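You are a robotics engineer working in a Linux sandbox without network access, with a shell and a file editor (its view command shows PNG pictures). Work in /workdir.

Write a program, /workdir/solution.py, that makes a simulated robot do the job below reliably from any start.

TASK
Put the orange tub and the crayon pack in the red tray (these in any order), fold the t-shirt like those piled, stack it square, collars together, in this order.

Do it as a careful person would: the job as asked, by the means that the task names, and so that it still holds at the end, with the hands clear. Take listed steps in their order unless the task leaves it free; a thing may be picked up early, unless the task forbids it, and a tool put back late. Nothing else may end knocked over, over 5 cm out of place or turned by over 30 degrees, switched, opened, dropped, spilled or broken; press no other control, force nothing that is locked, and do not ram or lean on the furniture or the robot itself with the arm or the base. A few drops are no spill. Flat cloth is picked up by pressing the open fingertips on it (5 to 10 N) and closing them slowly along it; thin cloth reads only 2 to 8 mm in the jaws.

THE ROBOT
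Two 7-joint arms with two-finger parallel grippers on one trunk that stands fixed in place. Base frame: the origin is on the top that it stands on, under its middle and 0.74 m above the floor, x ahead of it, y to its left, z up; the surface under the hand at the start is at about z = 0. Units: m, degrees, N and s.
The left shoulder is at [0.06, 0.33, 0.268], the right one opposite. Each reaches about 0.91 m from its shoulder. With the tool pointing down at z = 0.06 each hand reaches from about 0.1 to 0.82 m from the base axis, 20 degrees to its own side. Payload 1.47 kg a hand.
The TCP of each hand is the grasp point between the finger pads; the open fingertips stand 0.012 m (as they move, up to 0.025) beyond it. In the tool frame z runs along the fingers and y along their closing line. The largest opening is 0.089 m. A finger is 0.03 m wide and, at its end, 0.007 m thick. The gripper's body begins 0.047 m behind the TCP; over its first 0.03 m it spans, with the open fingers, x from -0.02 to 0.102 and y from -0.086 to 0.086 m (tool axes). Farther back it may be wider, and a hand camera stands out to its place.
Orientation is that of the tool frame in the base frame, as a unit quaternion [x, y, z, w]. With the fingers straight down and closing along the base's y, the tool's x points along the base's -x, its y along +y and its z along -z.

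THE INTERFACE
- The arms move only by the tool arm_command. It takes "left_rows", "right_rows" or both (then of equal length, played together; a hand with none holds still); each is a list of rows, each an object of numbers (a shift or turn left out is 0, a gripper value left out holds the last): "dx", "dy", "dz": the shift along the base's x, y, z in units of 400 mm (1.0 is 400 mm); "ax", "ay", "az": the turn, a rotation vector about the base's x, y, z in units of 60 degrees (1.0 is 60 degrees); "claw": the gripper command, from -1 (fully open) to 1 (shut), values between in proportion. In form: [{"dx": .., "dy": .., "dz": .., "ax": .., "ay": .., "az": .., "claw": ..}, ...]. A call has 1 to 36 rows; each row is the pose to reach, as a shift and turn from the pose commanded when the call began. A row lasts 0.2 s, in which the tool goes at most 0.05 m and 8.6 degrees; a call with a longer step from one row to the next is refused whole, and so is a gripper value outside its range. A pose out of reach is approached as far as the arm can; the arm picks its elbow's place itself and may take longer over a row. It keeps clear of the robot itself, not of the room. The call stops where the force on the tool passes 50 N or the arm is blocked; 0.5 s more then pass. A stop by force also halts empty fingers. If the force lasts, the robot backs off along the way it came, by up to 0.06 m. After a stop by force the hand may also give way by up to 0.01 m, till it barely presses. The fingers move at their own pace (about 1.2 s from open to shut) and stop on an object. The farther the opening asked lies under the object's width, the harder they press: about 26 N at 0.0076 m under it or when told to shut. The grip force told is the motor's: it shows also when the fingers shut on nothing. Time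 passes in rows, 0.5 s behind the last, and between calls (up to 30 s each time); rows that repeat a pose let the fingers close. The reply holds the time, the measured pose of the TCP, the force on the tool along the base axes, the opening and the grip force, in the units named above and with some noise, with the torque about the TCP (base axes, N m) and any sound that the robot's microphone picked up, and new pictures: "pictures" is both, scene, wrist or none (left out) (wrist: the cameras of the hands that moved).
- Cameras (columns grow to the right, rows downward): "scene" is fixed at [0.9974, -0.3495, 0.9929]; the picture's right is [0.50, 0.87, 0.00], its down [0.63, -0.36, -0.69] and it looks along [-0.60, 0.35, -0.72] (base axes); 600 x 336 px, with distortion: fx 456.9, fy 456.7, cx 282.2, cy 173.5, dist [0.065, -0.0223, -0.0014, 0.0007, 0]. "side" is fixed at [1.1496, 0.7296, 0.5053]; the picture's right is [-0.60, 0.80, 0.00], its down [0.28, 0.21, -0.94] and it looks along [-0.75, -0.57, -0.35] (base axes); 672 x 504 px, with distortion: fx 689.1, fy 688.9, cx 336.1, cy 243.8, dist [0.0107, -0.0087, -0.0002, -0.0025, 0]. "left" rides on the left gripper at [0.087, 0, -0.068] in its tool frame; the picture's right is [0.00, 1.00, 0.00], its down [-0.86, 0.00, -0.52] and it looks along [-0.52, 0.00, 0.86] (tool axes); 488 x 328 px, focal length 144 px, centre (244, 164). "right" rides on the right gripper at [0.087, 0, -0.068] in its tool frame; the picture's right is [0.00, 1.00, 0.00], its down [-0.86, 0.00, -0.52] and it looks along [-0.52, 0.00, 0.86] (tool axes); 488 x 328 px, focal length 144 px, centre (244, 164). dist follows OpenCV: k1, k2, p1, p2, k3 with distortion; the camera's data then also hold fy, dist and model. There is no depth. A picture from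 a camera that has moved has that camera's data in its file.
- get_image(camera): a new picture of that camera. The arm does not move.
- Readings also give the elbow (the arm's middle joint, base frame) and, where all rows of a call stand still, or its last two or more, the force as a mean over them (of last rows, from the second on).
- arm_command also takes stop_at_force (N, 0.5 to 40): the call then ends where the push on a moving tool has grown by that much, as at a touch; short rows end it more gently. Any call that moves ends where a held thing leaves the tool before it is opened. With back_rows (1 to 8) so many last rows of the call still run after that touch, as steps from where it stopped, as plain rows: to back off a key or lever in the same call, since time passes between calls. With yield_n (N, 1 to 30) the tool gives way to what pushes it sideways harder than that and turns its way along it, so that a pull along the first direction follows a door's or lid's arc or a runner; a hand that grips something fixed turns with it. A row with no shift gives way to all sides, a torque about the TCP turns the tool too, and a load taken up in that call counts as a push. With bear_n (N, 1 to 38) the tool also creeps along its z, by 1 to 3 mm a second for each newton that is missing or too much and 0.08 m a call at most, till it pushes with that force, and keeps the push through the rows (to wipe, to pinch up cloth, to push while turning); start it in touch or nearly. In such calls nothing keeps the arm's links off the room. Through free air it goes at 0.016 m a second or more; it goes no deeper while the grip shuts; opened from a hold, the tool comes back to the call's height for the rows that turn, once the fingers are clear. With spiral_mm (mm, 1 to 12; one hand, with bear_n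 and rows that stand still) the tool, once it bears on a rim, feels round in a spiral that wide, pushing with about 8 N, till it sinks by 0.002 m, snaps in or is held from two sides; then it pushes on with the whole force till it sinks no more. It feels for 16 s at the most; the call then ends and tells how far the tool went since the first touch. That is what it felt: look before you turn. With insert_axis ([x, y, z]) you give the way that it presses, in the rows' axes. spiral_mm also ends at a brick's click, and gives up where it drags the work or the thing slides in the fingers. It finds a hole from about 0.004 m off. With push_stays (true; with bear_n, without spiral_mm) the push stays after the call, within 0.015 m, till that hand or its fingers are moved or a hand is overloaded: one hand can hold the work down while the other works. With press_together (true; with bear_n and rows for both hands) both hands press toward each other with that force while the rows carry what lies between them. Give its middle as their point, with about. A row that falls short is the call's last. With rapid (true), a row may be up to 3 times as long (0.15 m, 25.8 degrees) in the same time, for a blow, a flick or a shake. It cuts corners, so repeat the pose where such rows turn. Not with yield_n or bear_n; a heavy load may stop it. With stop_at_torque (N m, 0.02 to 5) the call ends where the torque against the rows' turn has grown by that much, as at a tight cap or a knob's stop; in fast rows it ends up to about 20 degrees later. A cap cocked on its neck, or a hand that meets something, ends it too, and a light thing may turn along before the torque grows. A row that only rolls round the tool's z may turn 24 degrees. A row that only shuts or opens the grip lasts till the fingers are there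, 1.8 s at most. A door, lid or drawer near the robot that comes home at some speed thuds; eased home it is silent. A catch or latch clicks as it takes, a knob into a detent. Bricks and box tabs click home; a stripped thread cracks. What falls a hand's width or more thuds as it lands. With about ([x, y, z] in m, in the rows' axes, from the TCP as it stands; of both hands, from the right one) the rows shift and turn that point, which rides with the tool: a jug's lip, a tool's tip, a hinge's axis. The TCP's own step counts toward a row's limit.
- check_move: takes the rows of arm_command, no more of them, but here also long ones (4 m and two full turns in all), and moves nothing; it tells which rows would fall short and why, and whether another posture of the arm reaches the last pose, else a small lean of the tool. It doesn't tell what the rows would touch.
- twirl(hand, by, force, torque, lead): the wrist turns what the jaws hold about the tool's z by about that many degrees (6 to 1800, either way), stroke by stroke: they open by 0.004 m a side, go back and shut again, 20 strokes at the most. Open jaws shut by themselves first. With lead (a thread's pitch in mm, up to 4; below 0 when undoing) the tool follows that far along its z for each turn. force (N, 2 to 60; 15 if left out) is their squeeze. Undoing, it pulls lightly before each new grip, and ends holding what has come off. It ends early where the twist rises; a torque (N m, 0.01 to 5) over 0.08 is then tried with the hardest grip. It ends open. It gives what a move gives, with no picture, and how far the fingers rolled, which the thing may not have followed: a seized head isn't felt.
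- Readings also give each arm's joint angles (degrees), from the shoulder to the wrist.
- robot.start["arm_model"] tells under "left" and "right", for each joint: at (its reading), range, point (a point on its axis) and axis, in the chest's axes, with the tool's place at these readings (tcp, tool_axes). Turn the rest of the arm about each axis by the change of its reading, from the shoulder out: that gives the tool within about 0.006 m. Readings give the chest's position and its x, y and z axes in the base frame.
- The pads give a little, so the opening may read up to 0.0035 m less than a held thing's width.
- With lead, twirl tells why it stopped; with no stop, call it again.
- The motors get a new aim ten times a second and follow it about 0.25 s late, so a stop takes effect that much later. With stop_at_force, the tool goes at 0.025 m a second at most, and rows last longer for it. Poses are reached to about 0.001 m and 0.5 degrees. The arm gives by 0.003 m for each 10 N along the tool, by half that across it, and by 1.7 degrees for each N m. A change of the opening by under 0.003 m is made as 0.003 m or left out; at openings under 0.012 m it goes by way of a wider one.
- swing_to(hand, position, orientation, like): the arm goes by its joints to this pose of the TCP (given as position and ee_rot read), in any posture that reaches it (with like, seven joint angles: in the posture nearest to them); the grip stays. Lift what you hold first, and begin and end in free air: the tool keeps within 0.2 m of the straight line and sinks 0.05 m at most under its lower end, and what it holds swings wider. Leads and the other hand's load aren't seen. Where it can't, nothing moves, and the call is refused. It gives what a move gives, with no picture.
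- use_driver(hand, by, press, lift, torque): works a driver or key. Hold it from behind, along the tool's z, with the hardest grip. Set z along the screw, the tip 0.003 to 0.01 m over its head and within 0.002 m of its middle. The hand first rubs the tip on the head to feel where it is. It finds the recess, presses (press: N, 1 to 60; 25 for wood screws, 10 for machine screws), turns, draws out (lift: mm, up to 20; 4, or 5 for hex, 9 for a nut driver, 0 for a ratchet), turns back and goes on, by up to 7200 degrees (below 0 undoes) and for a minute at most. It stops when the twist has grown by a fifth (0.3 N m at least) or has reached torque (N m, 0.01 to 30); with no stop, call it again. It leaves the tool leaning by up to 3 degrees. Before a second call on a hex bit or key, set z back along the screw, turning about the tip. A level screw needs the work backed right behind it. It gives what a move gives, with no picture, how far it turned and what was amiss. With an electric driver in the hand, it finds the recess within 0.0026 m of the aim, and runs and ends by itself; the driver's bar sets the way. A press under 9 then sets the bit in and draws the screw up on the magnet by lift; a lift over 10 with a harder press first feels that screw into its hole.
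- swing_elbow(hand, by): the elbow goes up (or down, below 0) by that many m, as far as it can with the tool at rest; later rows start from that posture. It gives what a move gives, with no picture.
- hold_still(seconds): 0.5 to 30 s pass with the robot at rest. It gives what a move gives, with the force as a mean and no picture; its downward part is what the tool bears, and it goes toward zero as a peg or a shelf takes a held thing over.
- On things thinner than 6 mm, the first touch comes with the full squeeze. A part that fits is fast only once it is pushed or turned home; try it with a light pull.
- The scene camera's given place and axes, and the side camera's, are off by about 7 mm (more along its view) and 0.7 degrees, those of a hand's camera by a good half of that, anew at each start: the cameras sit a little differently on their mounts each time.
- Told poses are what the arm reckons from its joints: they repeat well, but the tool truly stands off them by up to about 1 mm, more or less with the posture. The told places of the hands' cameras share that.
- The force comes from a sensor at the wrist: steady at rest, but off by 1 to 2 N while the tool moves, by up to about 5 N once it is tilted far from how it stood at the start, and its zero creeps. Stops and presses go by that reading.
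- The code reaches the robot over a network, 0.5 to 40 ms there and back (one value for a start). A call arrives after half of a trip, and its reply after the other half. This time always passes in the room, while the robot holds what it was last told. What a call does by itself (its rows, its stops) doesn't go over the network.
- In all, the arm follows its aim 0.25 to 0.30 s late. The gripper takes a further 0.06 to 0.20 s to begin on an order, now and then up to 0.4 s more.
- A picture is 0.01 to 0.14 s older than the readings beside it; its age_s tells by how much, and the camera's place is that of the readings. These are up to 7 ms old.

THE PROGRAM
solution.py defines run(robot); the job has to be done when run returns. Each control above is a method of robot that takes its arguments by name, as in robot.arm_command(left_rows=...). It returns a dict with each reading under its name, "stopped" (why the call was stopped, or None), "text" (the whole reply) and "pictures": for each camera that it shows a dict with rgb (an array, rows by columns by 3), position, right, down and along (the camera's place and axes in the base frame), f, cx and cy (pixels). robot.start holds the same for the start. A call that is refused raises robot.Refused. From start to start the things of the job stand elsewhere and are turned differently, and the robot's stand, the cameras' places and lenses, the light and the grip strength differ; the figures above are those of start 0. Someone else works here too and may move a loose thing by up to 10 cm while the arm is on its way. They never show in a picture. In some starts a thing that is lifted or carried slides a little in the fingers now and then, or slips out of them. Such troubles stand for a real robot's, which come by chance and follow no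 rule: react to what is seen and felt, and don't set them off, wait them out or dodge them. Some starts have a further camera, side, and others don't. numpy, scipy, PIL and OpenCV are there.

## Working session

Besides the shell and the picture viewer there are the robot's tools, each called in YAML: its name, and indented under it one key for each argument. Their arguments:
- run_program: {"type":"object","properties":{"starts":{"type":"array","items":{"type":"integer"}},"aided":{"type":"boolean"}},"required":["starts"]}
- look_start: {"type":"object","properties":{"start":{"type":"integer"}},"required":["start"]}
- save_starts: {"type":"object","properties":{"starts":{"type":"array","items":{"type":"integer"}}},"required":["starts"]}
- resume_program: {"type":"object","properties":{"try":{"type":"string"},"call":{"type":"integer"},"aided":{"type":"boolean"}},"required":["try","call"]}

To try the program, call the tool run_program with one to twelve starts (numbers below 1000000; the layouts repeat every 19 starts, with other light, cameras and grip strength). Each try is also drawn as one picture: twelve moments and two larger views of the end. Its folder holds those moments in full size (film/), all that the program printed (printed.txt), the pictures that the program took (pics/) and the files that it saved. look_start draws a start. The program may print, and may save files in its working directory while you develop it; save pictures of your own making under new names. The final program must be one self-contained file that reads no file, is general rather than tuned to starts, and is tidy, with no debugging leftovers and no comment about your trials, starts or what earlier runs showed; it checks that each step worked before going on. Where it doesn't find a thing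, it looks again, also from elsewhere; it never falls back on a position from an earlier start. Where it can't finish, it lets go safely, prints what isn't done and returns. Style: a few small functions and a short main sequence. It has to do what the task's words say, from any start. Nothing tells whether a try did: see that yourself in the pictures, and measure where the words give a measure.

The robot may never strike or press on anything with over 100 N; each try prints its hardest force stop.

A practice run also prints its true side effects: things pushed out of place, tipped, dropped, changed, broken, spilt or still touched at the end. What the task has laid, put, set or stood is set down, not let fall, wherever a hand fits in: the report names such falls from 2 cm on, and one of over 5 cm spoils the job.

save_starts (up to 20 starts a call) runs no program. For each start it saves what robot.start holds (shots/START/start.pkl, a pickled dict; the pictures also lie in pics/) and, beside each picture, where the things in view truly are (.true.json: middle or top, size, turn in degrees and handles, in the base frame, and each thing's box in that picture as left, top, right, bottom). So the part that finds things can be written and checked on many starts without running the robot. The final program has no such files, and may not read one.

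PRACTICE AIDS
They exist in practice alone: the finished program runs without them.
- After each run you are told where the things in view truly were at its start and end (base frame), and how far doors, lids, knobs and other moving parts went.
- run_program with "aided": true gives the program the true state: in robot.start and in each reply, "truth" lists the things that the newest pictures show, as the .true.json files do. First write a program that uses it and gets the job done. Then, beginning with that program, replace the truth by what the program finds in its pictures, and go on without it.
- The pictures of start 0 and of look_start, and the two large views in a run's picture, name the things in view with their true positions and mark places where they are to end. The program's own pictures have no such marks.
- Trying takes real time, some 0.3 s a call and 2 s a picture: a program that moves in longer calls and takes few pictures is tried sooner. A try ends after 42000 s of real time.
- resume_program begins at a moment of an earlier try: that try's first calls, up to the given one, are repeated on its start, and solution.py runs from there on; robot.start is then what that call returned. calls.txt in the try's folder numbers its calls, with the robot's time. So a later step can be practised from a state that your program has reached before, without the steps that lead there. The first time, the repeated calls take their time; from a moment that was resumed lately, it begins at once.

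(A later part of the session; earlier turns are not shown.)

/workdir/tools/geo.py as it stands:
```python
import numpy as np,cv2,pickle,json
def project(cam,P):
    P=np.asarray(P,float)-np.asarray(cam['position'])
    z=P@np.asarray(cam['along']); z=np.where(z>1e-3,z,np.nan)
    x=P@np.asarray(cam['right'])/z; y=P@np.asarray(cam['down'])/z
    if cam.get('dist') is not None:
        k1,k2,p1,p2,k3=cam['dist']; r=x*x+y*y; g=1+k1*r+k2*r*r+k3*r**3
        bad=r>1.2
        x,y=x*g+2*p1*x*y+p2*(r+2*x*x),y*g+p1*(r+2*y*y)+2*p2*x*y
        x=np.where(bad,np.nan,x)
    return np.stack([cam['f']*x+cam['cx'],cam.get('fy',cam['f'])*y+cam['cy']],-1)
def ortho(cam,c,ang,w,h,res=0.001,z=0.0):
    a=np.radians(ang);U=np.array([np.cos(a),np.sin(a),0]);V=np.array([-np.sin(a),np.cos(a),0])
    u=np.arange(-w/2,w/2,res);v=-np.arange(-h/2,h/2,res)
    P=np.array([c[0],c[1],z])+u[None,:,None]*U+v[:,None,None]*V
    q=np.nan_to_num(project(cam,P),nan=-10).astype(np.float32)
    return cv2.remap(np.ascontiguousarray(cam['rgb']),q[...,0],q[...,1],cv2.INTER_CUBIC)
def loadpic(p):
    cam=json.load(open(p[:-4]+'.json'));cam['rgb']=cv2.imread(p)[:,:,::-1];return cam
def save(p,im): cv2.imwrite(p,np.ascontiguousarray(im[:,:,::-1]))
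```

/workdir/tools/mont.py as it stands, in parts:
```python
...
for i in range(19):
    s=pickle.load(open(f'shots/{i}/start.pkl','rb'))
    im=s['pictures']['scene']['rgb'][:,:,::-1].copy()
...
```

View /workdir/out/a.png

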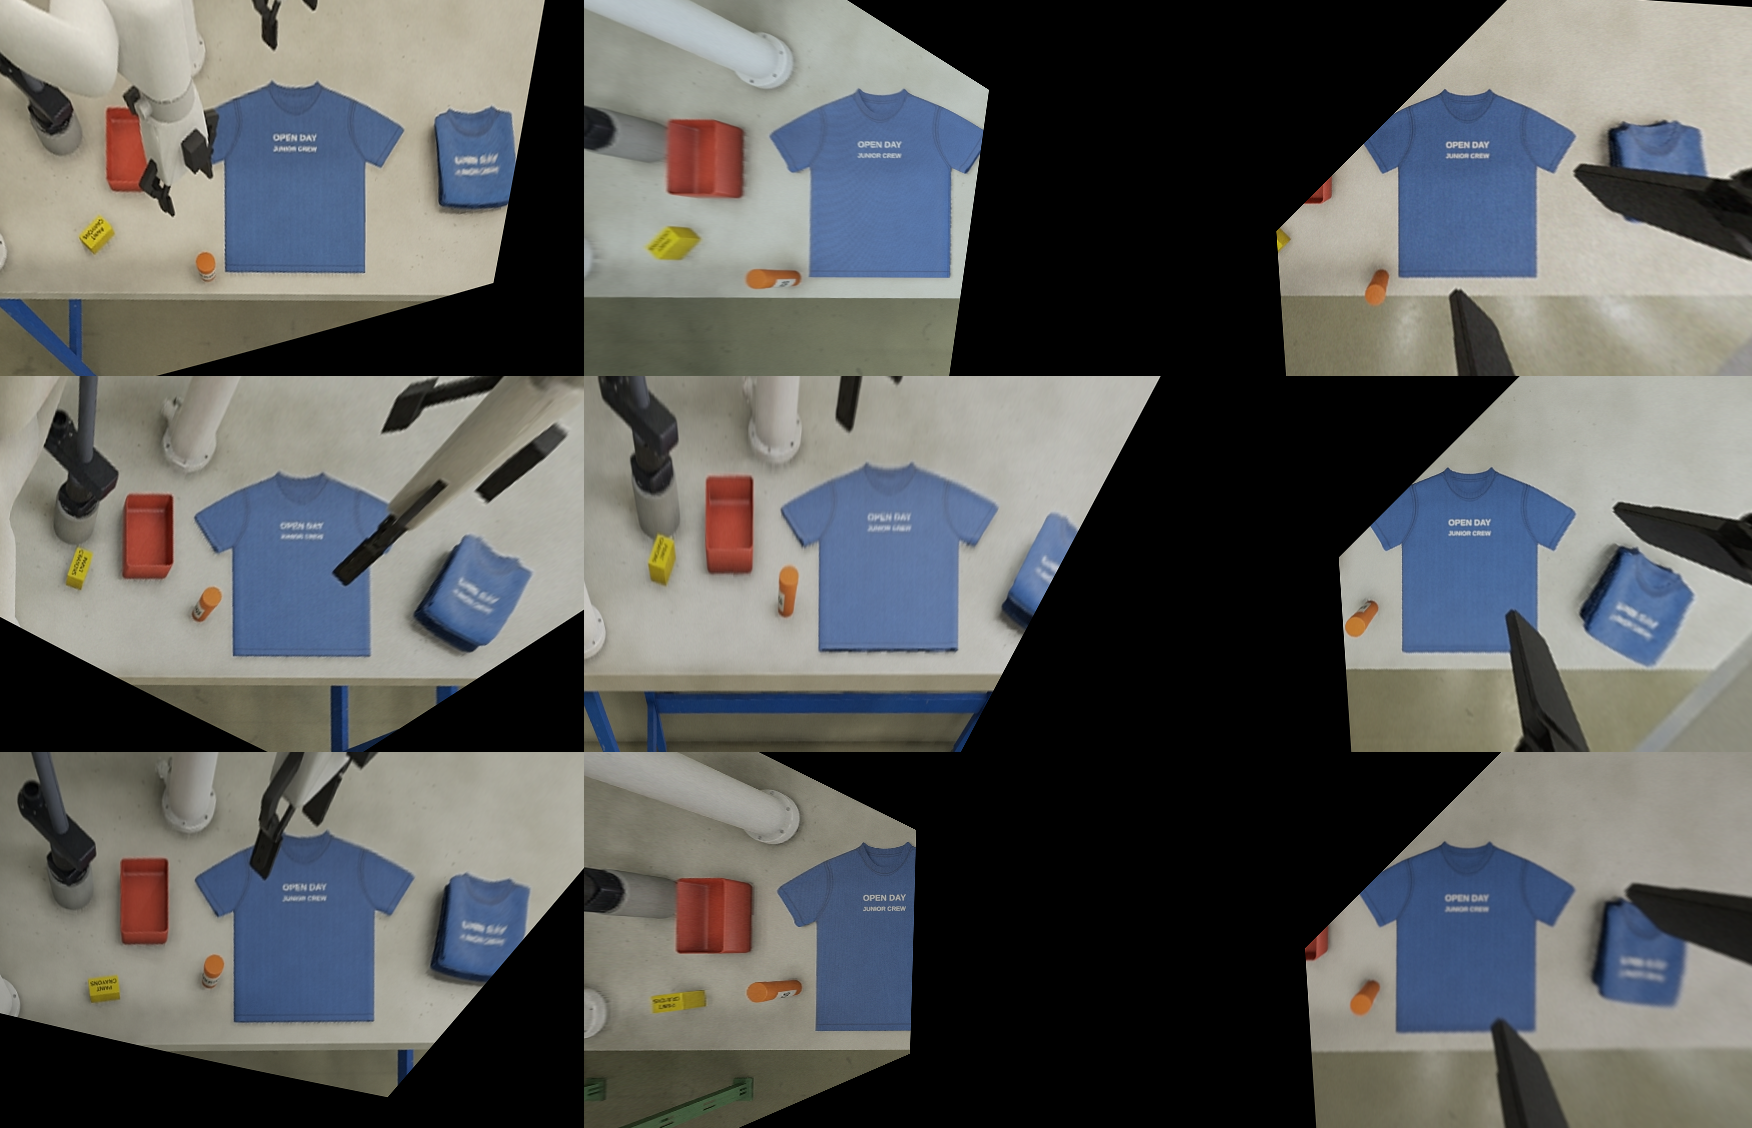

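```bash
cd /workdir; mkdir -p dev; cat > dev/base.py <<'E'
import numpy as np, cv2, time
from scipy.spatial.transform import Rotation as Rot, Slerp

HANDS=('left','right')
DOWN=Rot.from_quat([0,1,0,0])
def grip_rot(yaw,tilt=0.0,roll=0.0):
    """yaw: where the camera looks; tilt>0: fingers point towards yaw"""
    return Rot.from_euler('z',yaw,degrees=True)*Rot.from_euler('y',-tilt,degrees=True)*Rot.from_euler('x',roll,degrees=True)*DOWN
def claw(op): return float(np.clip(1-2*op/0.089,-1,1))
class Rig:
    def __init__(s,robot):
        s.robot=robot; s.last=robot.start; s.pos={}; s.rot={}; s.n=0
        for h in HANDS: s.sync(h)
    def sync(s,h):
        s.pos[h]=np.array(s.last[h+'_position'],float); s.rot[h]=Rot.from_quat(s.last[h+'_ee_rot'])
    def row(s,h,p,r,op=None):
        d=(np.asarray(p)-s.pos[h])/0.4; a=np.degrees((r*s.rot[h].inv()).as_rotvec())/60
        o=dict(dx=d[0],dy=d[1],dz=d[2],ax=a[0],ay=a[1],az=a[2])
        if op is not None:o['claw']=claw(op)
        return {k:float(v) for k,v in o.items()}
    def play(s,paths,**kw):
        n=len(next(iter(paths.values())))
        pic=kw.pop('pictures',None)
        for i in range(0,n,36):
            rows={h+'_rows':[s.row(h,*w) for w in p[i:i+36]] for h,p in paths.items()}
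            if pic and i+36>=n: kw['pictures']=pic
            t=time.time()
            s.last=s.robot.arm_command(**rows,**kw); s.n+=1
            for h,p in paths.items():
                w=p[i:i+36][-1]
                s.pos[h]=np.array(w[0],float); s.rot[h]=w[1]
                err=np.linalg.norm(s.pos[h]-s.last[h+'_position'])
                print(f"[{s.n}] t={s.last['clock']} ({time.time()-t:.1f}s) {h} at {s.last[h+'_position']} err {err*1000:.1f} F {s.last[h+'_ft_force']} op {s.last[h+'_opening']} g {s.last[h+'_grasp_force']} stop {s.last['stopped']}")
                if s.last['stopped'] or 'bear_n' in kw or err>0.006: s.sync(h)
            if s.last['stopped']: break
        return s.last
    def go(s,step=0.04,turn=8,hold=0,**kw):
        ways={h:kw.pop(h) for h in HANDS if h in kw}
        ways={h:(w if isinstance(w,list) else [w]) for h,w in ways.items()}
        cur={h:(s.pos[h],s.rot[h]) for h in ways}; paths={h:[] for h in ways}
        for k in range(len(next(iter(ways.values())))):
            n=1; tg={}
            for h in ways:
                w=tuple(ways[h][k])+(None,None)
                p=np.array(w[0],float); r=w[1] if w[1] is not None else cur[h][1]
                tg[h]=(p,r,w[2])
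                n=max(n,int(np.ceil(np.linalg.norm(p-cur[h][0])/step)),int(np.ceil(np.degrees((r*cur[h][1].inv()).magnitude())/turn)))
            for h in ways:
                p,r,op=tg[h]; p0,r0=cur[h]; rv=(r*r0.inv()).as_rotvec()
                paths[h]+=[(p0+(p-p0)*j/n,Rot.from_rotvec(rv*j/n)*r0,op) for j in range(1,n+1)]
                cur[h]=(p,r)
        for h in ways: paths[h]+=[paths[h][-1]]*hold
        return s.play(paths,**kw)
    def jaws(s,hands,op,n=1,**kw):
        return s.play({h:[(s.pos[h],s.rot[h],s.last[h+'_opening']+(op-s.last[h+'_opening'])*j/n) for j in range(1,n+1)] for h in hands},**kw)
    def snap(s,*cams):
        out=[]
        for c in cams:
            r=s.robot.get_image(camera=c); s.n+=1; out.append(r['pictures'][c])
        return out
E
cat > dev/e1.py <<'E'
def run(robot):
    g=Rig(robot)
    U=np.array([.7071,.7071,0]);V=np.array([-.7071,.7071,0]);O=np.array([0.6155,0.1625,0]);Z=np.array([0,0,1.])
    S=lambda u,v,z:O+u*U+v*V+z*Z
    g.go(right=([0.4,-0.2,0.25],grip_rot(0)),left=([0.66,0.56,0.17],grip_rot(20,-15)),pictures='both')
    print(g.last['text'])
    g.snap('side')
    # far sleeve
    g.go(left=[(S(0.215,0.31,0.1),grip_rot(20),0.04),(S(0.215,0.31,0.04),)],pictures='wrist')
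    g.go(left=(S(0.215,0.31,0.0),),stop_at_force=3,step=0.005)
    print(g.last['text'])
    g.jaws(['left'],0.0,n=12,bear_n=7,pictures='both')
    print(g.last['text'])
    g.go(left=(S(0.2,0.31,0.09),),step=0.02,pictures='both'); g.snap('side')
    g.go(left=(S(0.1,0.31,0.14),),step=0.02,pictures='both'); g.snap('side')
    g.go(left=[(S(0.02,0.31,0.1),),(S(-0.025,0.31,0.04),)],step=0.02,pictures='both'); g.snap('side')
    g.jaws(['left'],0.04)
    g.go(left=(S(-0.025,0.2,0.25),),pictures='both'); g.snap('side')
E
cat dev/base.py dev/e1.py > solution.py
```

```text
(no output)
```

run_program:
  starts: [0]
  aided: true

```text
start 0: the program ran to its end; ended at 24 s after 14 calls; force stops 0; side effects: none; picture: runs/002_start0/film.png
truly, at the start (base frame, m): orange tub middle [0.47, 0.014, 0.021], turned 41.0 degrees; odds tray top [0.156, 0.085, 0.004], turned 135.0 degrees; crayon pack middle [0.232, -0.11, 0.011], turned -89.0 degrees; blue t-shirt middle [0.452, 0.326, 0.002], its own corners (two of the hem, then the upper outer ends) [[0.498, 0.045, 0.002], [0.733, 0.28, 0.002], [0.549, 0.586, 0.003], [0.192, 0.229, 0.003]], the middle of its top edge [0.308, 0.47, 0.002], 100% lying open; red tray middle [0.156, 0.085, 0.015], turned 135.0 degrees
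truly, at the end (base frame, m): orange tub middle [0.47, 0.014, 0.021], turned 41.0 degrees; odds tray top [0.156, 0.085, 0.004], turned 135.0 degrees; crayon pack middle [0.232, -0.11, 0.011], turned -89.0 degrees; blue t-shirt middle [0.436, 0.325, 0.006], its own corners (two of the hem, then the upper outer ends) [[0.517, 0.066, 0.002], [0.707, 0.34, 0.006], [0.475, 0.466, 0.001], [0.198, 0.234, 0.002]], the middle of its top edge [0.311, 0.475, 0.002], 82% lying open; red tray middle [0.156, 0.085, 0.015], turned 135.0 degrees
n: [0.5491, 0.5331, 0.0267]
left_ee_rot: [-0.173, 0.985, 0.0, 0.002]
left_ft_force: [0.5, 0.1, 1.6]
left_torque: [0.0, -0.01, -0.01]
left_opening: 0.04
left_grasp_force: 0.1
left_joint angles: [96.9, -65.7, -105.7, 109.2, -70.8, 68.3, -141.1]
left_elbow: [0.143, 0.595, 0.3759]
right_position: [0.4, -0.1998, 0.2495]
right_ee_rot: [0.0, 1.0, -0.001, 0.0]
right_ft_force: [-0.1, -0.1, 0.1]
right_torque: [0.01, -0.01, 0.0]
right_opening: 0.0888
right_grasp_force: 0.0
right_joint angles: [17.7, -21.3, 3.0, 134.4, 1.1, 66.8, -160.1]
right_elbow: [0.0041, -0.345, 0.5601]
left joints allow a turn about the tool's z of: [30.0, -350.0]
chest position: [-0.0, -0.0001, 0.268]
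chest axes: [[1.0, 0.0, 0.0], [0.0, 1.0, 0.0], [0.0, 0.0, 1.0]]
stopped in row 5 (left hand): the force on the tool changed by as much as was asked; the commanded pose now lies on the row's line, as far along as the tool got
[5] t=16.6 (219.4s) left at [0.5491, 0.5332, 0.027] err 0.3 F [-0.4, -0.8, 7.6] op 0.0048 g 4.9 stop None
clock: 16.6
left_position: [0.5491, 0.5332, 0.027]
left_ee_rot: [-0.175, 0.985, 0.0, 0.005]
left_ft_force: [-0.4, -0.8, 7.6]
left_mean force: [-0.2, -0.55, 7.03]
left_torque: [-0.02, 0.04, 0.0]
left_opening: 0.0048
left_grasp_force: 4.9
left_joint angles: [96.5, -65.7, -105.6, 109.6, -71.1, 67.8, -140.7]
left_elbow: [0.1411, 0.5952, 0.376]
right_position: [0.4, -0.1998, 0.2496]
right_ee_rot: [0.0, 1.0, 0.0, 0.0]
right_ft_force: [0.0, -0.1, 0.1]
right_mean force: [0.01, -0.07, 0.09]
right_torque: [0.02, -0.01, 0.01]
right_opening: 0.0888
right_grasp_force: 0.0
right_joint angles: [17.7, -21.3, 3.0, 134.4, 1.1, 66.8, -160.1]
right_elbow: [0.0041, -0.345, 0.5601]
left joints allow a turn about the tool's z of: [30.0, -350.0]
chest position: [-0.0, -0.0001, 0.268]
chest axes: [[1.0, 0.0, 0.0001], [0.0, 1.0, 0.0001], [-0.0001, -0.0001, 1.0]]
[6] t=17.9 (41.9s) left at [0.5371, 0.5234, 0.0861] err 4.0 F [0.1, 0.0, -0.1] op 0.0044 g 5.0 stop None
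[8] t=19.8 (39.3s) left at [0.4659, 0.4527, 0.1366] err 3.6 F [0.2, -0.1, -0.2] op 0.0044 g 4.6 stop None
[10] t=21.1 (25.8s) left at [0.442, 0.4278, 0.1186] err 119.4 F [0.2, 0.0, -0.2] op 0.0044 g 4.7 stop stopped in row 4 (left hand): the arm was blocked (forearm on something outside); the commanded pose is now the measured one
[12] t=22.6 (23.7s) left at [0.4421, 0.4277, 0.1189] err 0.3 F [0.2, 0.1, 0.0] op 0.0396 g 0.1 stop None
[13] t=24.2 (7.9s) left at [0.4557, 0.2866, 0.2505] err 0.9 F [0.1, 0.0, -0.2] op 0.0396 g 0.1 stop None
```

```bash
cd /workdir; ls runs/002_start0 runs/002_start0/pics runs/002_start0/film; cat runs/002_start0/calls.txt | cut -c1-200; grep '^\[' runs/002_start0/printed.txt
```

```text
runs/002_start0:
calls.txt
film
film.png
pics
printed.txt
solution.py

runs/002_start0/film:
00_0s.png
01_3s.png
02_3s.png
03_17s.png
04_18s.png
05_18s.png
06_20s.png
07_20s.png
08_21s.png
09_24s.png
10_24s.png
11_24s.png

runs/002_start0/pics:
000_left.json
000_left.png
000_right.json
000_right.png
000_scene.json
000_scene.png
000_side.json
000_side.png
001_left.json
001_left.png
001_right.json
001_right.png
001_scene.json
001_scene.png
002_side.json
002_side.png
003_left.json
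003_left.png
005_left.json
005_left.png
005_scene.json
005_scene.png
006_left.json
006_left.png
006_scene.json
006_scene.png
007_side.json
007_side.png
008_left.json
008_left.png
008_scene.json
008_scene.png
009_side.json
009_side.png
010_left.json
010_left.png
010_scene.json
010_scene.png
011_side.json
011_side.png
013_left.json
013_left.png
013_scene.json
013_scene.png
014_side.json
014_side.png
1 3.0 s arm_command
2 3.0 s get_image
3 5.0 s arm_command
4 6.6 s arm_command
5 16.6 s arm_command
6 17.9 s arm_command
7 18.0 s get_image
8 19.8 s arm_command
9 19.9 s get_image
10 21.1 s arm_command
11 21.2 s get_image
12 22.6 s arm_command
13 24.2 s arm_command
14 24.2 s get_image
[1] t=3.0 (9.1s) left at [0.6556, 0.556, 0.1715] err 6.1 F [0.3, 0.0, 0.0] op 0.0888 g 0.1 stop None
[1] t=3.0 (9.1s) right at [0.3998, -0.2003, 0.2494] err 0.7 F [-0.3, 0.0, 0.0] op 0.0888 g 0.1 stop None
[3] t=5.0 (3.9s) left at [0.5489, 0.5327, 0.0398] err 1.2 F [0.1, -0.1, -0.1] op 0.04 g 0.0 stop None
[4] t=6.6 (20.9s) left at [0.5491, 0.5331, 0.0267] err 26.7 F [0.5, 0.1, 1.6] op 0.04 g 0.1 stop stopped in row 5 (left hand): the force on the tool changed by as much as was asked; the commanded pose now lies on the row's line, as far along as the tool got
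[5] t=16.6 (219.4s) left at [0.5491, 0.5332, 0.027] err 0.3 F [-0.4, -0.8, 7.6] op 0.0048 g 4.9 stop None
[6] t=17.9 (41.9s) left at [0.5371, 0.5234, 0.0861] err 4.0 F [0.1, 0.0, -0.1] op 0.0044 g 5.0 stop None
[8] t=19.8 (39.3s) left at [0.4659, 0.4527, 0.1366] err 3.6 F [0.2, -0.1, -0.2] op 0.0044 g 4.6 stop None
[10] t=21.1 (25.8s) left at [0.442, 0.4278, 0.1186] err 119.4 F [0.2, 0.0, -0.2] op 0.0044 g 4.7 stop stopped in row 4 (left hand): the arm was blocked (forearm on something outside); the commanded pose is now the measured one
[12] t=22.6 (23.7s) left at [0.4421, 0.4277, 0.1189] err 0.3 F [0.2, 0.1, 0.0] op 0.0396 g 0.1 stop None
[13] t=24.2 (7.9s) left at [0.4557, 0.2866, 0.2505] err 0.9 F [0.1, 0.0, -0.2] op 0.0396 g 0.1 stop None
```

View /workdir/runs/002_start0/film.png

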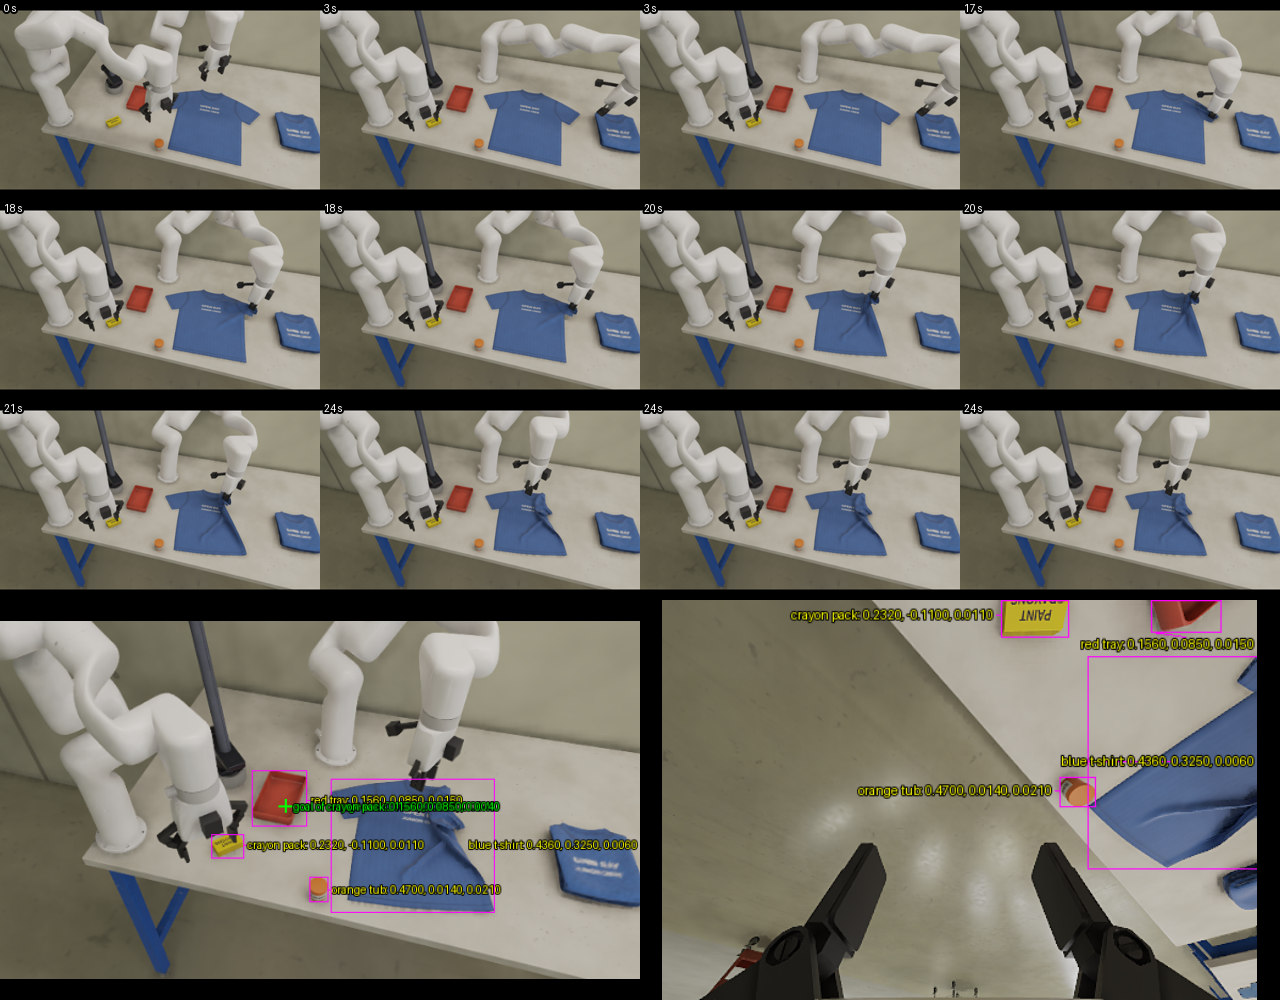

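```bash
cd /workdir; cat > tools/sheet.py <<'E'
import sys,cv2,numpy as np,glob,os
# sheet.py out run cols width names...
out,run,cols,w=sys.argv[1],sys.argv[2],int(sys.argv[3]),int(sys.argv[4])
d=glob.glob(f'/workdir/runs/{run}*')[0]
ims=[]
for n in sys.argv[5:]:
    for f in sorted(glob.glob(f'{d}/pics/{n}.png') or glob.glob(f'{d}/{n}.png')):
        im=cv2.imread(f); h=int(w*0.68); s=min(w/im.shape[1],h/im.shape[0])
        im=cv2.resize(im,None,fx=s,fy=s,interpolation=cv2.INTER_CUBIC if s>1 else cv2.INTER_AREA)
        c=np.zeros((h,w,3),np.uint8); c[:im.shape[0],:im.shape[1]]=im[:h,:w]
        cv2.putText(c,os.path.basename(f)[:-4],(4,14),0,0.5,(0,0,255),1); ims.append(c)
while len(ims)%cols: ims.append(ims[0]*0)
cv2.imwrite(out,np.vstack([np.hstack(ims[i:i+cols]) for i in range(0,len(ims),cols)]))
E
python3 tools/sheet.py out/a.png 002 3 600 001_left 005_left 006_left 007_side 009_side 014_side 008_left 010_left 013_left; grep -n "elbow\|joint" runs/002_start0/printed.txt | head -5
```

```text
10:left_joint angles: [148.5, -67.4, -130.5, 26.7, -42.4, 108.9, -171.3]
11:left_elbow: [0.323, 0.4441, 0.349]
19:right_joint angles: [17.6, -21.3, 2.9, 134.5, 1.1, 66.8, -160.1]
20:right_elbow: [0.0041, -0.345, 0.5601]
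21:left joints allow a turn about the tool's z of: [0.0, -350.0]
```

View /workdir/out/a.png

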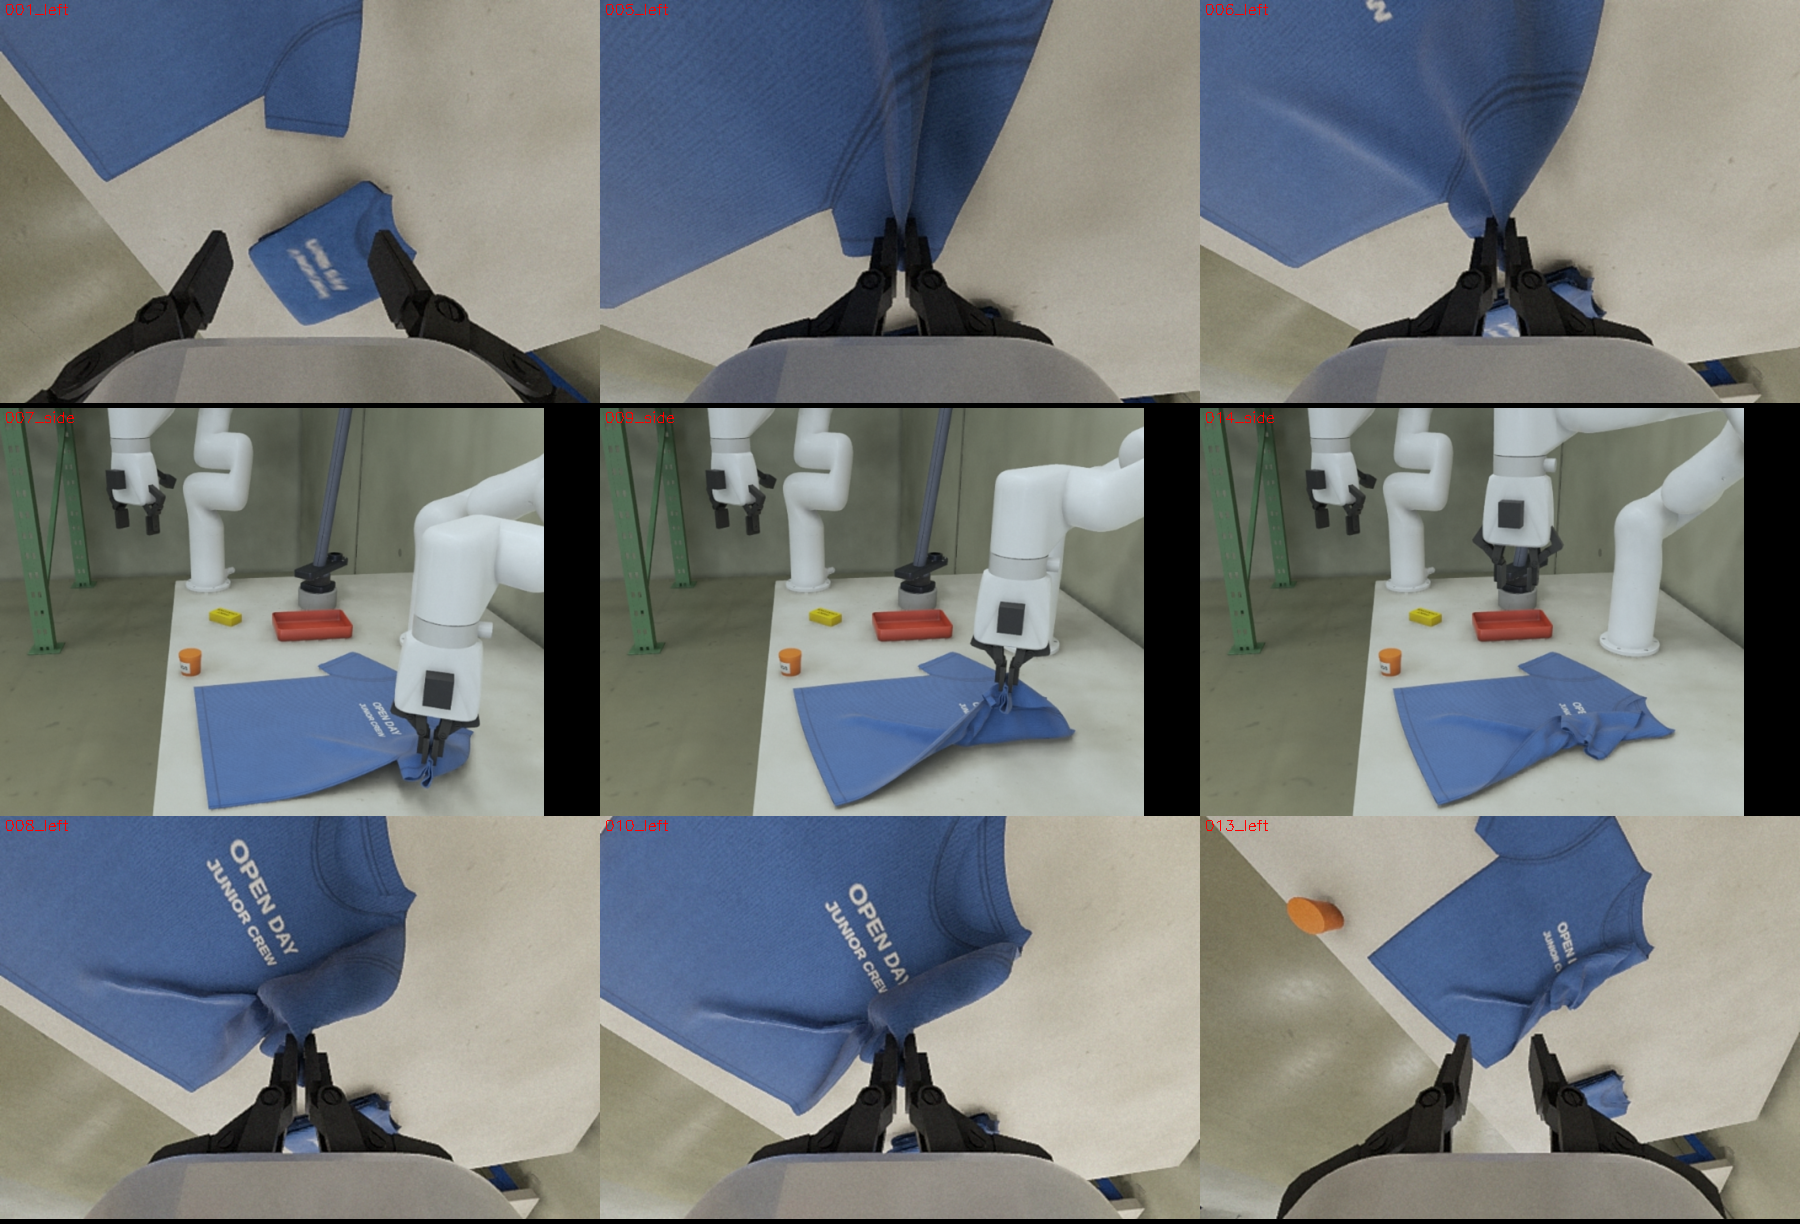

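```bash
cd /workdir; which gcc cc clang g++ tcc rustc go as ld; python3 -m pip list 2>/dev/null; python3 - <<'E'
import sys;sys.path.insert(0,'tools')
from geo import *
rows=[]
for i in (4,13,16,1):
    s=pickle.load(open(f'shots/{i}/start.pkl','rb'))
    # centre: u=0, v=0.35 in the hem frame
    c=np.array([0.6155,0.1625])+0.35*np.array([-.7071,.7071])
    im=ortho(s['pictures']['scene'],c,45,1.8,1.2,0.002)
    for v in np.arange(-0.2,0.95,0.1):
        y=int((0.6-(v-0.35))/0.002); cv2.line(im,(440,y),(460,y),(255,0,0),1); cv2.putText(im,f'{v:.1f}',(462,y+4),0,0.4,(255,0,0))
    for u in np.arange(-0.8,0.85,0.1):
        x=int((0.9+u)/0.002); cv2.line(im,(x,470),(x,480),(255,255,0),1); cv2.putText(im,f'{u:.1f}',(x-12,495),0,0.35,(255,255,0))
    rows.append(im)
save('out/a.png',np.vstack([np.hstack(rows[:2]),np.hstack(rows[2:])]))
E
```

```text
which: no gcc in (/usr/local/sbin:/usr/local/bin:/usr/sbin:/usr/bin:/sbin:/bin)
which: no cc in (/usr/local/sbin:/usr/local/bin:/usr/sbin:/usr/bin:/sbin:/bin)
which: no clang in (/usr/local/sbin:/usr/local/bin:/usr/sbin:/usr/bin:/sbin:/bin)
which: no g++ in (/usr/local/sbin:/usr/local/bin:/usr/sbin:/usr/bin:/sbin:/bin)
which: no tcc in (/usr/local/sbin:/usr/local/bin:/usr/sbin:/usr/bin:/sbin:/bin)
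which: no rustc in (/usr/local/sbin:/usr/local/bin:/usr/sbin:/usr/bin:/sbin:/bin)
which: no go in (/usr/local/sbin:/usr/local/bin:/usr/sbin:/usr/bin:/sbin:/bin)
which: no as in (/usr/local/sbin:/usr/local/bin:/usr/sbin:/usr/bin:/sbin:/bin)
which: no ld in (/usr/local/sbin:/usr/local/bin:/usr/sbin:/usr/bin:/sbin:/bin)
```

View /workdir/out/a.png

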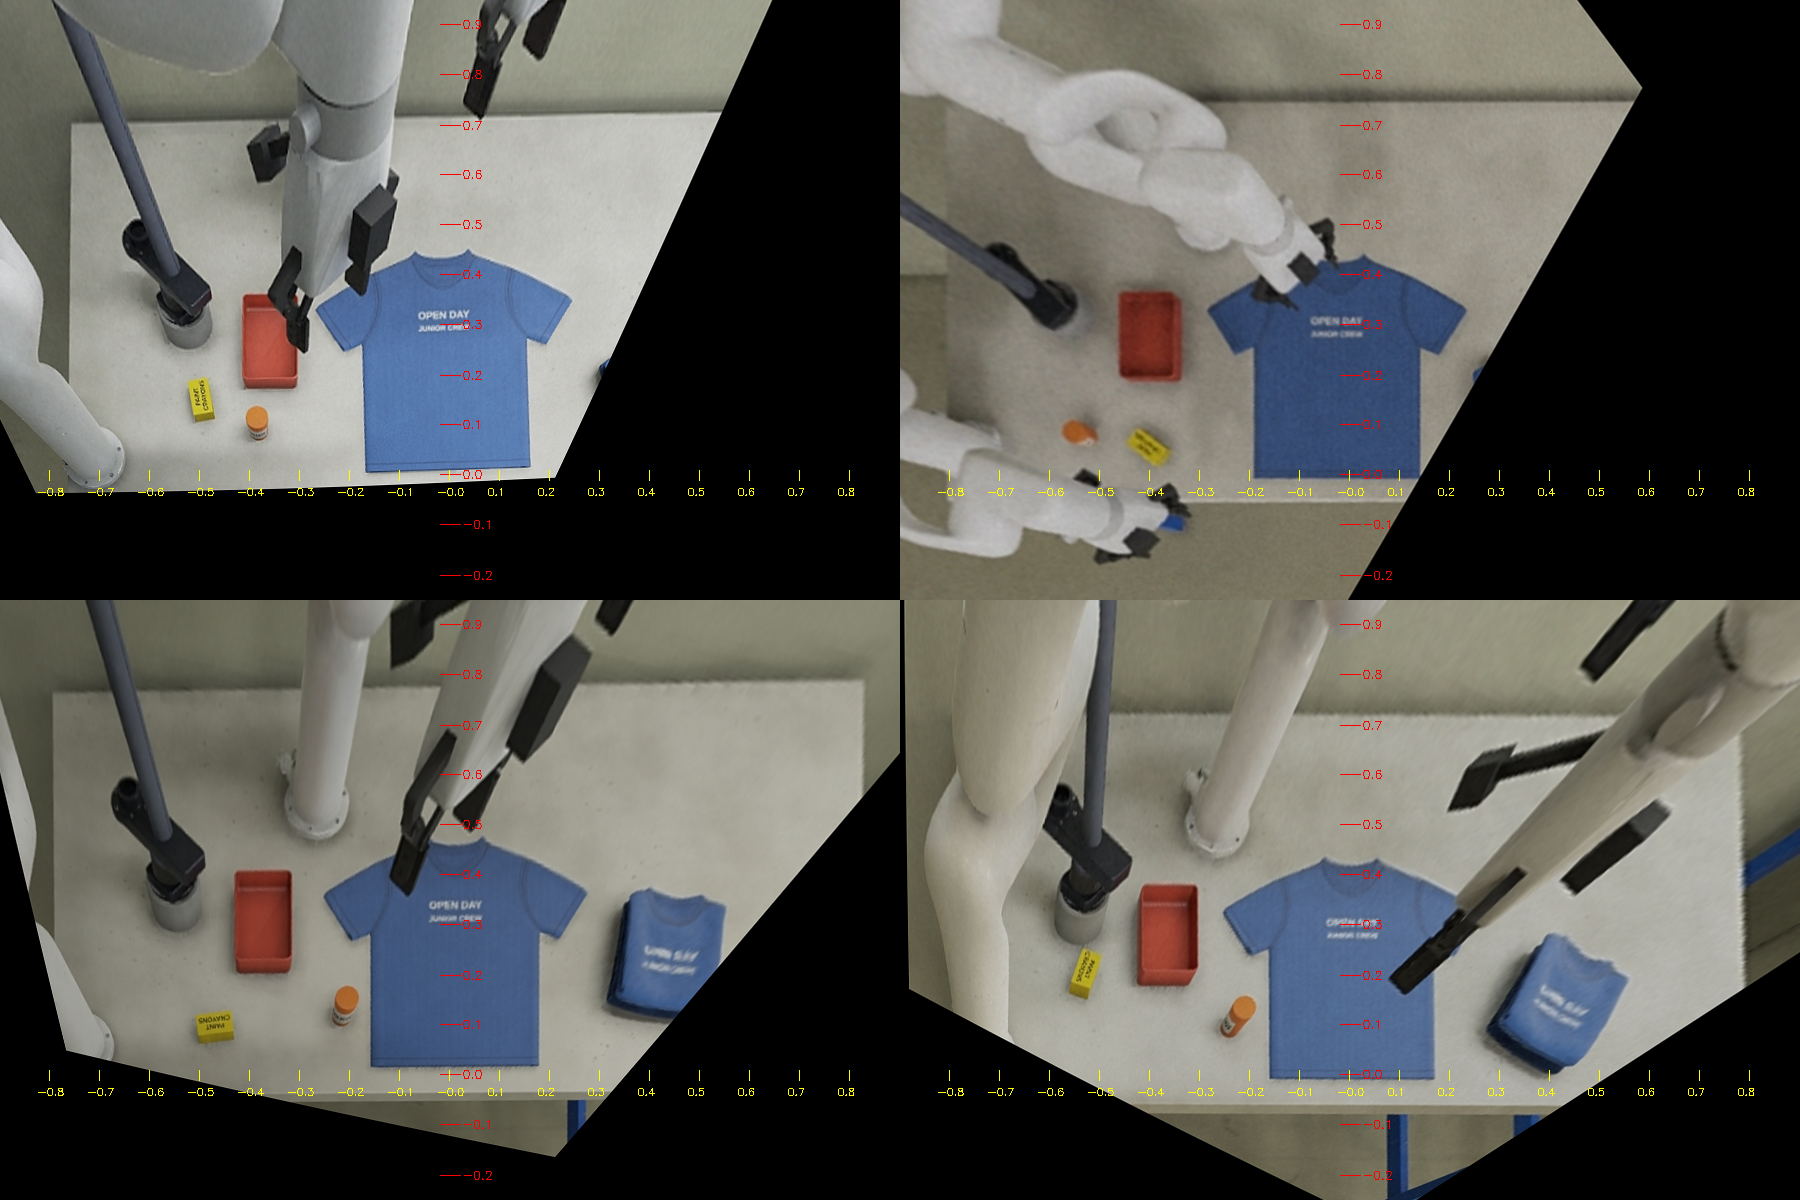

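```bash
cd /workdir; cat >> dev/base.py <<'E'
    def report(s,*hs):
        for h in hs or HANDS:
            e=np.array(s.last[h+'_elbow']); print('   ',h,'q',s.last[h+'_joint angles'],'elbow uvz',np.round(TOUV(e),3))
    def check(s,h,p,r):
        o=s.robot.check_move(**{h+'_rows':[s.row(h,p,r)]}); return o['text']
U=np.array([.7071,.7071,0]);V=np.array([-.7071,.7071,0]);O=np.array([0.6155,0.1625,0]);Z=np.array([0,0,1.])
S=lambda u,v,z:O+u*U+v*V+z*Z
TOUV=lambda p:np.array([(p-O)@U,(p-O)@V,p[2]])
E
cat > dev/e2.py <<'E'
def run(robot):
    print('begin',time.time())
    g=Rig(robot)
    g.report()
    g.go(right=(S(-0.2,0.02,0.2),grip_rot(-45)),left=(S(0.0,0.35,0.22),grip_rot(135)),pictures='both'); g.report()
    g.last=robot.swing_elbow(hand='left',by=0.15); print(g.last['text'][-300:]); g.report()
    g.go(right=(S(-0.095,0.02,0.12),),left=(S(-0.095,0.42,0.12),),pictures='both'); g.report()
    for u in (-0.095,-0.12,-0.14,-0.16):
        print('left',u,g.check('left',S(u,0.42,0.02),grip_rot(135)))
    for u in (-0.05,-0.03,-0.02,-0.01,0.0):
        print('right',u,g.check('right',S(u,0.02,0.02),grip_rot(-45)))
    g.go(right=(S(0.065,0.02,0.18),),left=(S(0.065,0.42,0.18),),pictures='both'); g.report()
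    g.go(right=(S(-0.2,0.02,0.2),),left=(S(0.3,0.2,0.22),grip_rot(225)),pictures='both'); g.report()
    for t in (0,-15,-30,-45):
        for p in ([0.811,0.436],[0.853,0.443],[0.831,0.503]):
            print('left',t,p,g.check('left',p+[0.08],grip_rot(205,t)))
    g.go(left=(S(0.0,0.35,0.22),grip_rot(135)),pictures='both'); g.report()
    print('end',time.time())
E
cat dev/base.py dev/e2.py > solution.py
```

```text
(no output)
```

run_program:
  starts: [16,1]

```text
start 16: the program ran to its end; ended at 7 s after 27 calls; force stops 0; side effects: none; picture: runs/003_start16/film.png
truly, at the start (base frame, m): orange tub middle [0.386, 0.076, 0.021], turned 36.0 degrees; odds tray top [0.156, 0.085, 0.004], turned 135.0 degrees; crayon pack middle [0.228, -0.122, 0.011], turned -128.0 degrees; blue t-shirt middle [0.452, 0.326, 0.002], its own corners (two of the hem, then the upper outer ends) [[0.498, 0.045, 0.002], [0.733, 0.28, 0.002], [0.549, 0.586, 0.003], [0.192, 0.229, 0.003]], the middle of its top edge [0.308, 0.47, 0.002], 100% lying open; red tray middle [0.156, 0.085, 0.015], turned 135.0 degrees
truly, at the end (base frame, m): orange tub middle [0.386, 0.076, 0.021], turned 36.0 degrees; odds tray top [0.156, 0.085, 0.004], turned 135.0 degrees; crayon pack middle [0.228, -0.122, 0.011], turned -128.0 degrees; blue t-shirt middle [0.452, 0.326, 0.002], its own corners (two of the hem, then the upper outer ends) [[0.498, 0.045, 0.002], [0.733, 0.28, 0.002], [0.549, 0.586, 0.003], [0.192, 0.229, 0.003]], the middle of its top edge [0.308, 0.47, 0.002], 100% lying open; red tray middle [0.156, 0.085, 0.015], turned 135.0 degrees
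t hand would fall short: row 1 (row 1: joint 2, 7 at its end (1 is at the shoulder); short by 0.492 m and 117.0 degrees; no clear posture reaches the last pose from here; it does with the tool turned by [13.0, -27.0, 0.0] degrees about the base axes)
left -15 [0.811, 0.436] left hand would fall short: row 1 (row 1: joint 2, 7 at its end (1 is at the shoulder); short by 0.468 m and 118.0 degrees; another posture of the arm reaches the last pose)
left -15 [0.853, 0.443] left hand would fall short: row 1 (row 1: joint 2, 7 at its end (1 is at the shoulder); short by 0.508 m and 118.0 degrees; no clear posture reaches the last pose from here; it does with the tool turned by [13.0, -27.0, 0.0] degrees about the base axes)
left -15 [0.831, 0.503] left hand would fall short: row 1 (row 1: joint 2, 7 at its end (1 is at the shoulder); short by 0.492 m and 118.0 degrees; no clear posture reaches the last pose from here; it does with the tool turned by [6.0, -14.0, 0.0] degrees about the base axes)
left -30 [0.811, 0.436] left hand would fall short: row 1 (row 1: joint 2, 7 at its end (1 is at the shoulder); short by 0.468 m and 120.0 degrees; another posture of the arm reaches the last pose)
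left -30 [0.853, 0.443] left hand would fall short: row 1 (row 1: joint 2, 7 at its end (1 is at the shoulder); short by 0.508 m and 120.0 degrees; another posture of the arm reaches the last pose)
left -30 [0.831, 0.503] left hand would fall short: row 1 (row 1: joint 2, 7 at its end (1 is at the shoulder); short by 0.492 m and 120.0 degrees; another posture of the arm reaches the last pose)
left -45 [0.811, 0.436] left hand would fall short: row 1 (row 1: joint 2, 7 at its end (1 is at the shoulder); short by 0.468 m and 123.0 degrees; another posture of the arm reaches the last pose)
left -45 [0.853, 0.443] left hand would fall short: row 1 (row 1: joint 2, 7 at its end (1 is at the shoulder); short by 0.508 m and 123.0 degrees; another posture of the arm reaches the last pose)
left -45 [0.831, 0.503] left hand would fall short: row 1 (row 1: joint 2, 7 at its end (1 is at the shoulder); short by 0.492 m and 123.0 degrees; another posture of the arm reaches the last pose)
[5] t=7.0 (2.0s) left at [0.3653, 0.433, 0.2268] err 24.2 F [0.1, -0.1, -0.1] op 0.089 g 0.0 stop None
    left q [-141.4, -115.5, 37.2, 133.6, 71.3, 145.0, 175.7] elbow uvz [-0.212  0.234  0.179]
    right q [36.1, 15.5, 6.8, 97.9, -1.8, 66.9, -105.0] elbow uvz [-0.613  0.031  0.537]
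end 1798407084.400911

start 1: the program ran to its end; ended at 9 s after 27 calls; force stops 0; side effects: none; picture: runs/003_start1/film.png
truly, at the start (base frame, m): orange tub middle [0.369, 0.062, 0.021], turned -66.0 degrees; odds tray top [0.156, 0.085, 0.004], turned 135.0 degrees; crayon pack middle [0.093, -0.078, 0.011], turned -64.0 degrees; blue t-shirt middle [0.452, 0.326, 0.002], its own corners (two of the hem, then the upper outer ends) [[0.498, 0.045, 0.002], [0.733, 0.28, 0.002], [0.549, 0.586, 0.003], [0.192, 0.229, 0.003]], the middle of its top edge [0.308, 0.47, 0.002], 100% lying open; folded blue t-shirt middle [0.787, 0.526, 0.031], turned 15.0 degrees; folded blue t-shirt middle [0.79, 0.534, 0.01], turned 12.0 degrees
truly, at the end (base frame, m): orange tub middle [0.369, 0.062, 0.021], turned -66.0 degrees; odds tray top [0.156, 0.085, 0.004], turned 135.0 degrees; crayon pack middle [0.093, -0.078, 0.011], turned -64.0 degrees; blue t-shirt middle [0.452, 0.326, 0.002], its own corners (two of the hem, then the upper outer ends) [[0.498, 0.045, 0.002], [0.733, 0.28, 0.002], [0.549, 0.586, 0.003], [0.192, 0.229, 0.003]], the middle of its top edge [0.308, 0.47, 0.002], 100% lying open
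no clear posture reaches the last pose from here)
left 0 [0.831, 0.503] left hand would fall short: row 1 (row 1: joint 2, 7 at its end (1 is at the shoulder); short by 0.481 m and 117.0 degrees; no clear posture reaches the last pose from here)
left -15 [0.811, 0.436] left hand would fall short: row 1 (row 1: joint 2, 7 at its end (1 is at the shoulder); short by 0.463 m and 117.0 degrees; another posture of the arm reaches the last pose)
left -15 [0.853, 0.443] left hand would fall short: row 1 (row 1: joint 2, 7 at its end (1 is at the shoulder); short by 0.503 m and 117.0 degrees; no clear posture reaches the last pose from here; it does with the tool turned by [13.0, -27.0, 0.0] degrees about the base axes)
left -15 [0.831, 0.503] left hand would fall short: row 1 (row 1: joint 2, 7 at its end (1 is at the shoulder); short by 0.481 m and 117.0 degrees; no clear posture reaches the last pose from here; it does with the tool turned by [13.0, -27.0, 0.0] degrees about the base axes)
left -30 [0.811, 0.436] left hand would fall short: row 1 (row 1: joint 2, 7 at its end (1 is at the shoulder); short by 0.463 m and 119.0 degrees; another posture of the arm reaches the last pose)
left -30 [0.853, 0.443] left hand would fall short: row 1 (row 1: joint 2, 7 at its end (1 is at the shoulder); short by 0.503 m and 119.0 degrees; another posture of the arm reaches the last pose)
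left -30 [0.831, 0.503] left hand would fall short: row 1 (row 1: joint 2, 7 at its end (1 is at the shoulder); short by 0.481 m and 119.0 degrees; another posture of the arm reaches the last pose)
left -45 [0.811, 0.436] left hand would fall short: row 1 (row 1: joint 2, 7 at its end (1 is at the shoulder); short by 0.463 m and 122.0 degrees; another posture of the arm reaches the last pose)
left -45 [0.853, 0.443] left hand would fall short: row 1 (row 1: joint 2, 7 at its end (1 is at the shoulder); short by 0.503 m and 122.0 degrees; another posture of the arm reaches the last pose)
left -45 [0.831, 0.503] left hand would fall short: row 1 (row 1: joint 2, 7 at its end (1 is at the shoulder); short by 0.481 m and 122.0 degrees; another posture of the arm reaches the last pose)
[5] t=8.6 (2.1s) left at [0.361, 0.4792, 0.1881] err 76.5 F [0.1, -0.2, -0.1] op 0.0888 g 0.1 stop None
    left q [-140.3, -115.6, 47.5, 136.8, 77.1, 137.5, 175.2] elbow uvz [-0.21   0.236  0.173]
    right q [35.4, 56.2, 18.3, 41.5, -15.2, 83.9, -100.5] elbow uvz [-0.471  0.016  0.39 ]
end 1798407087.9588263
```

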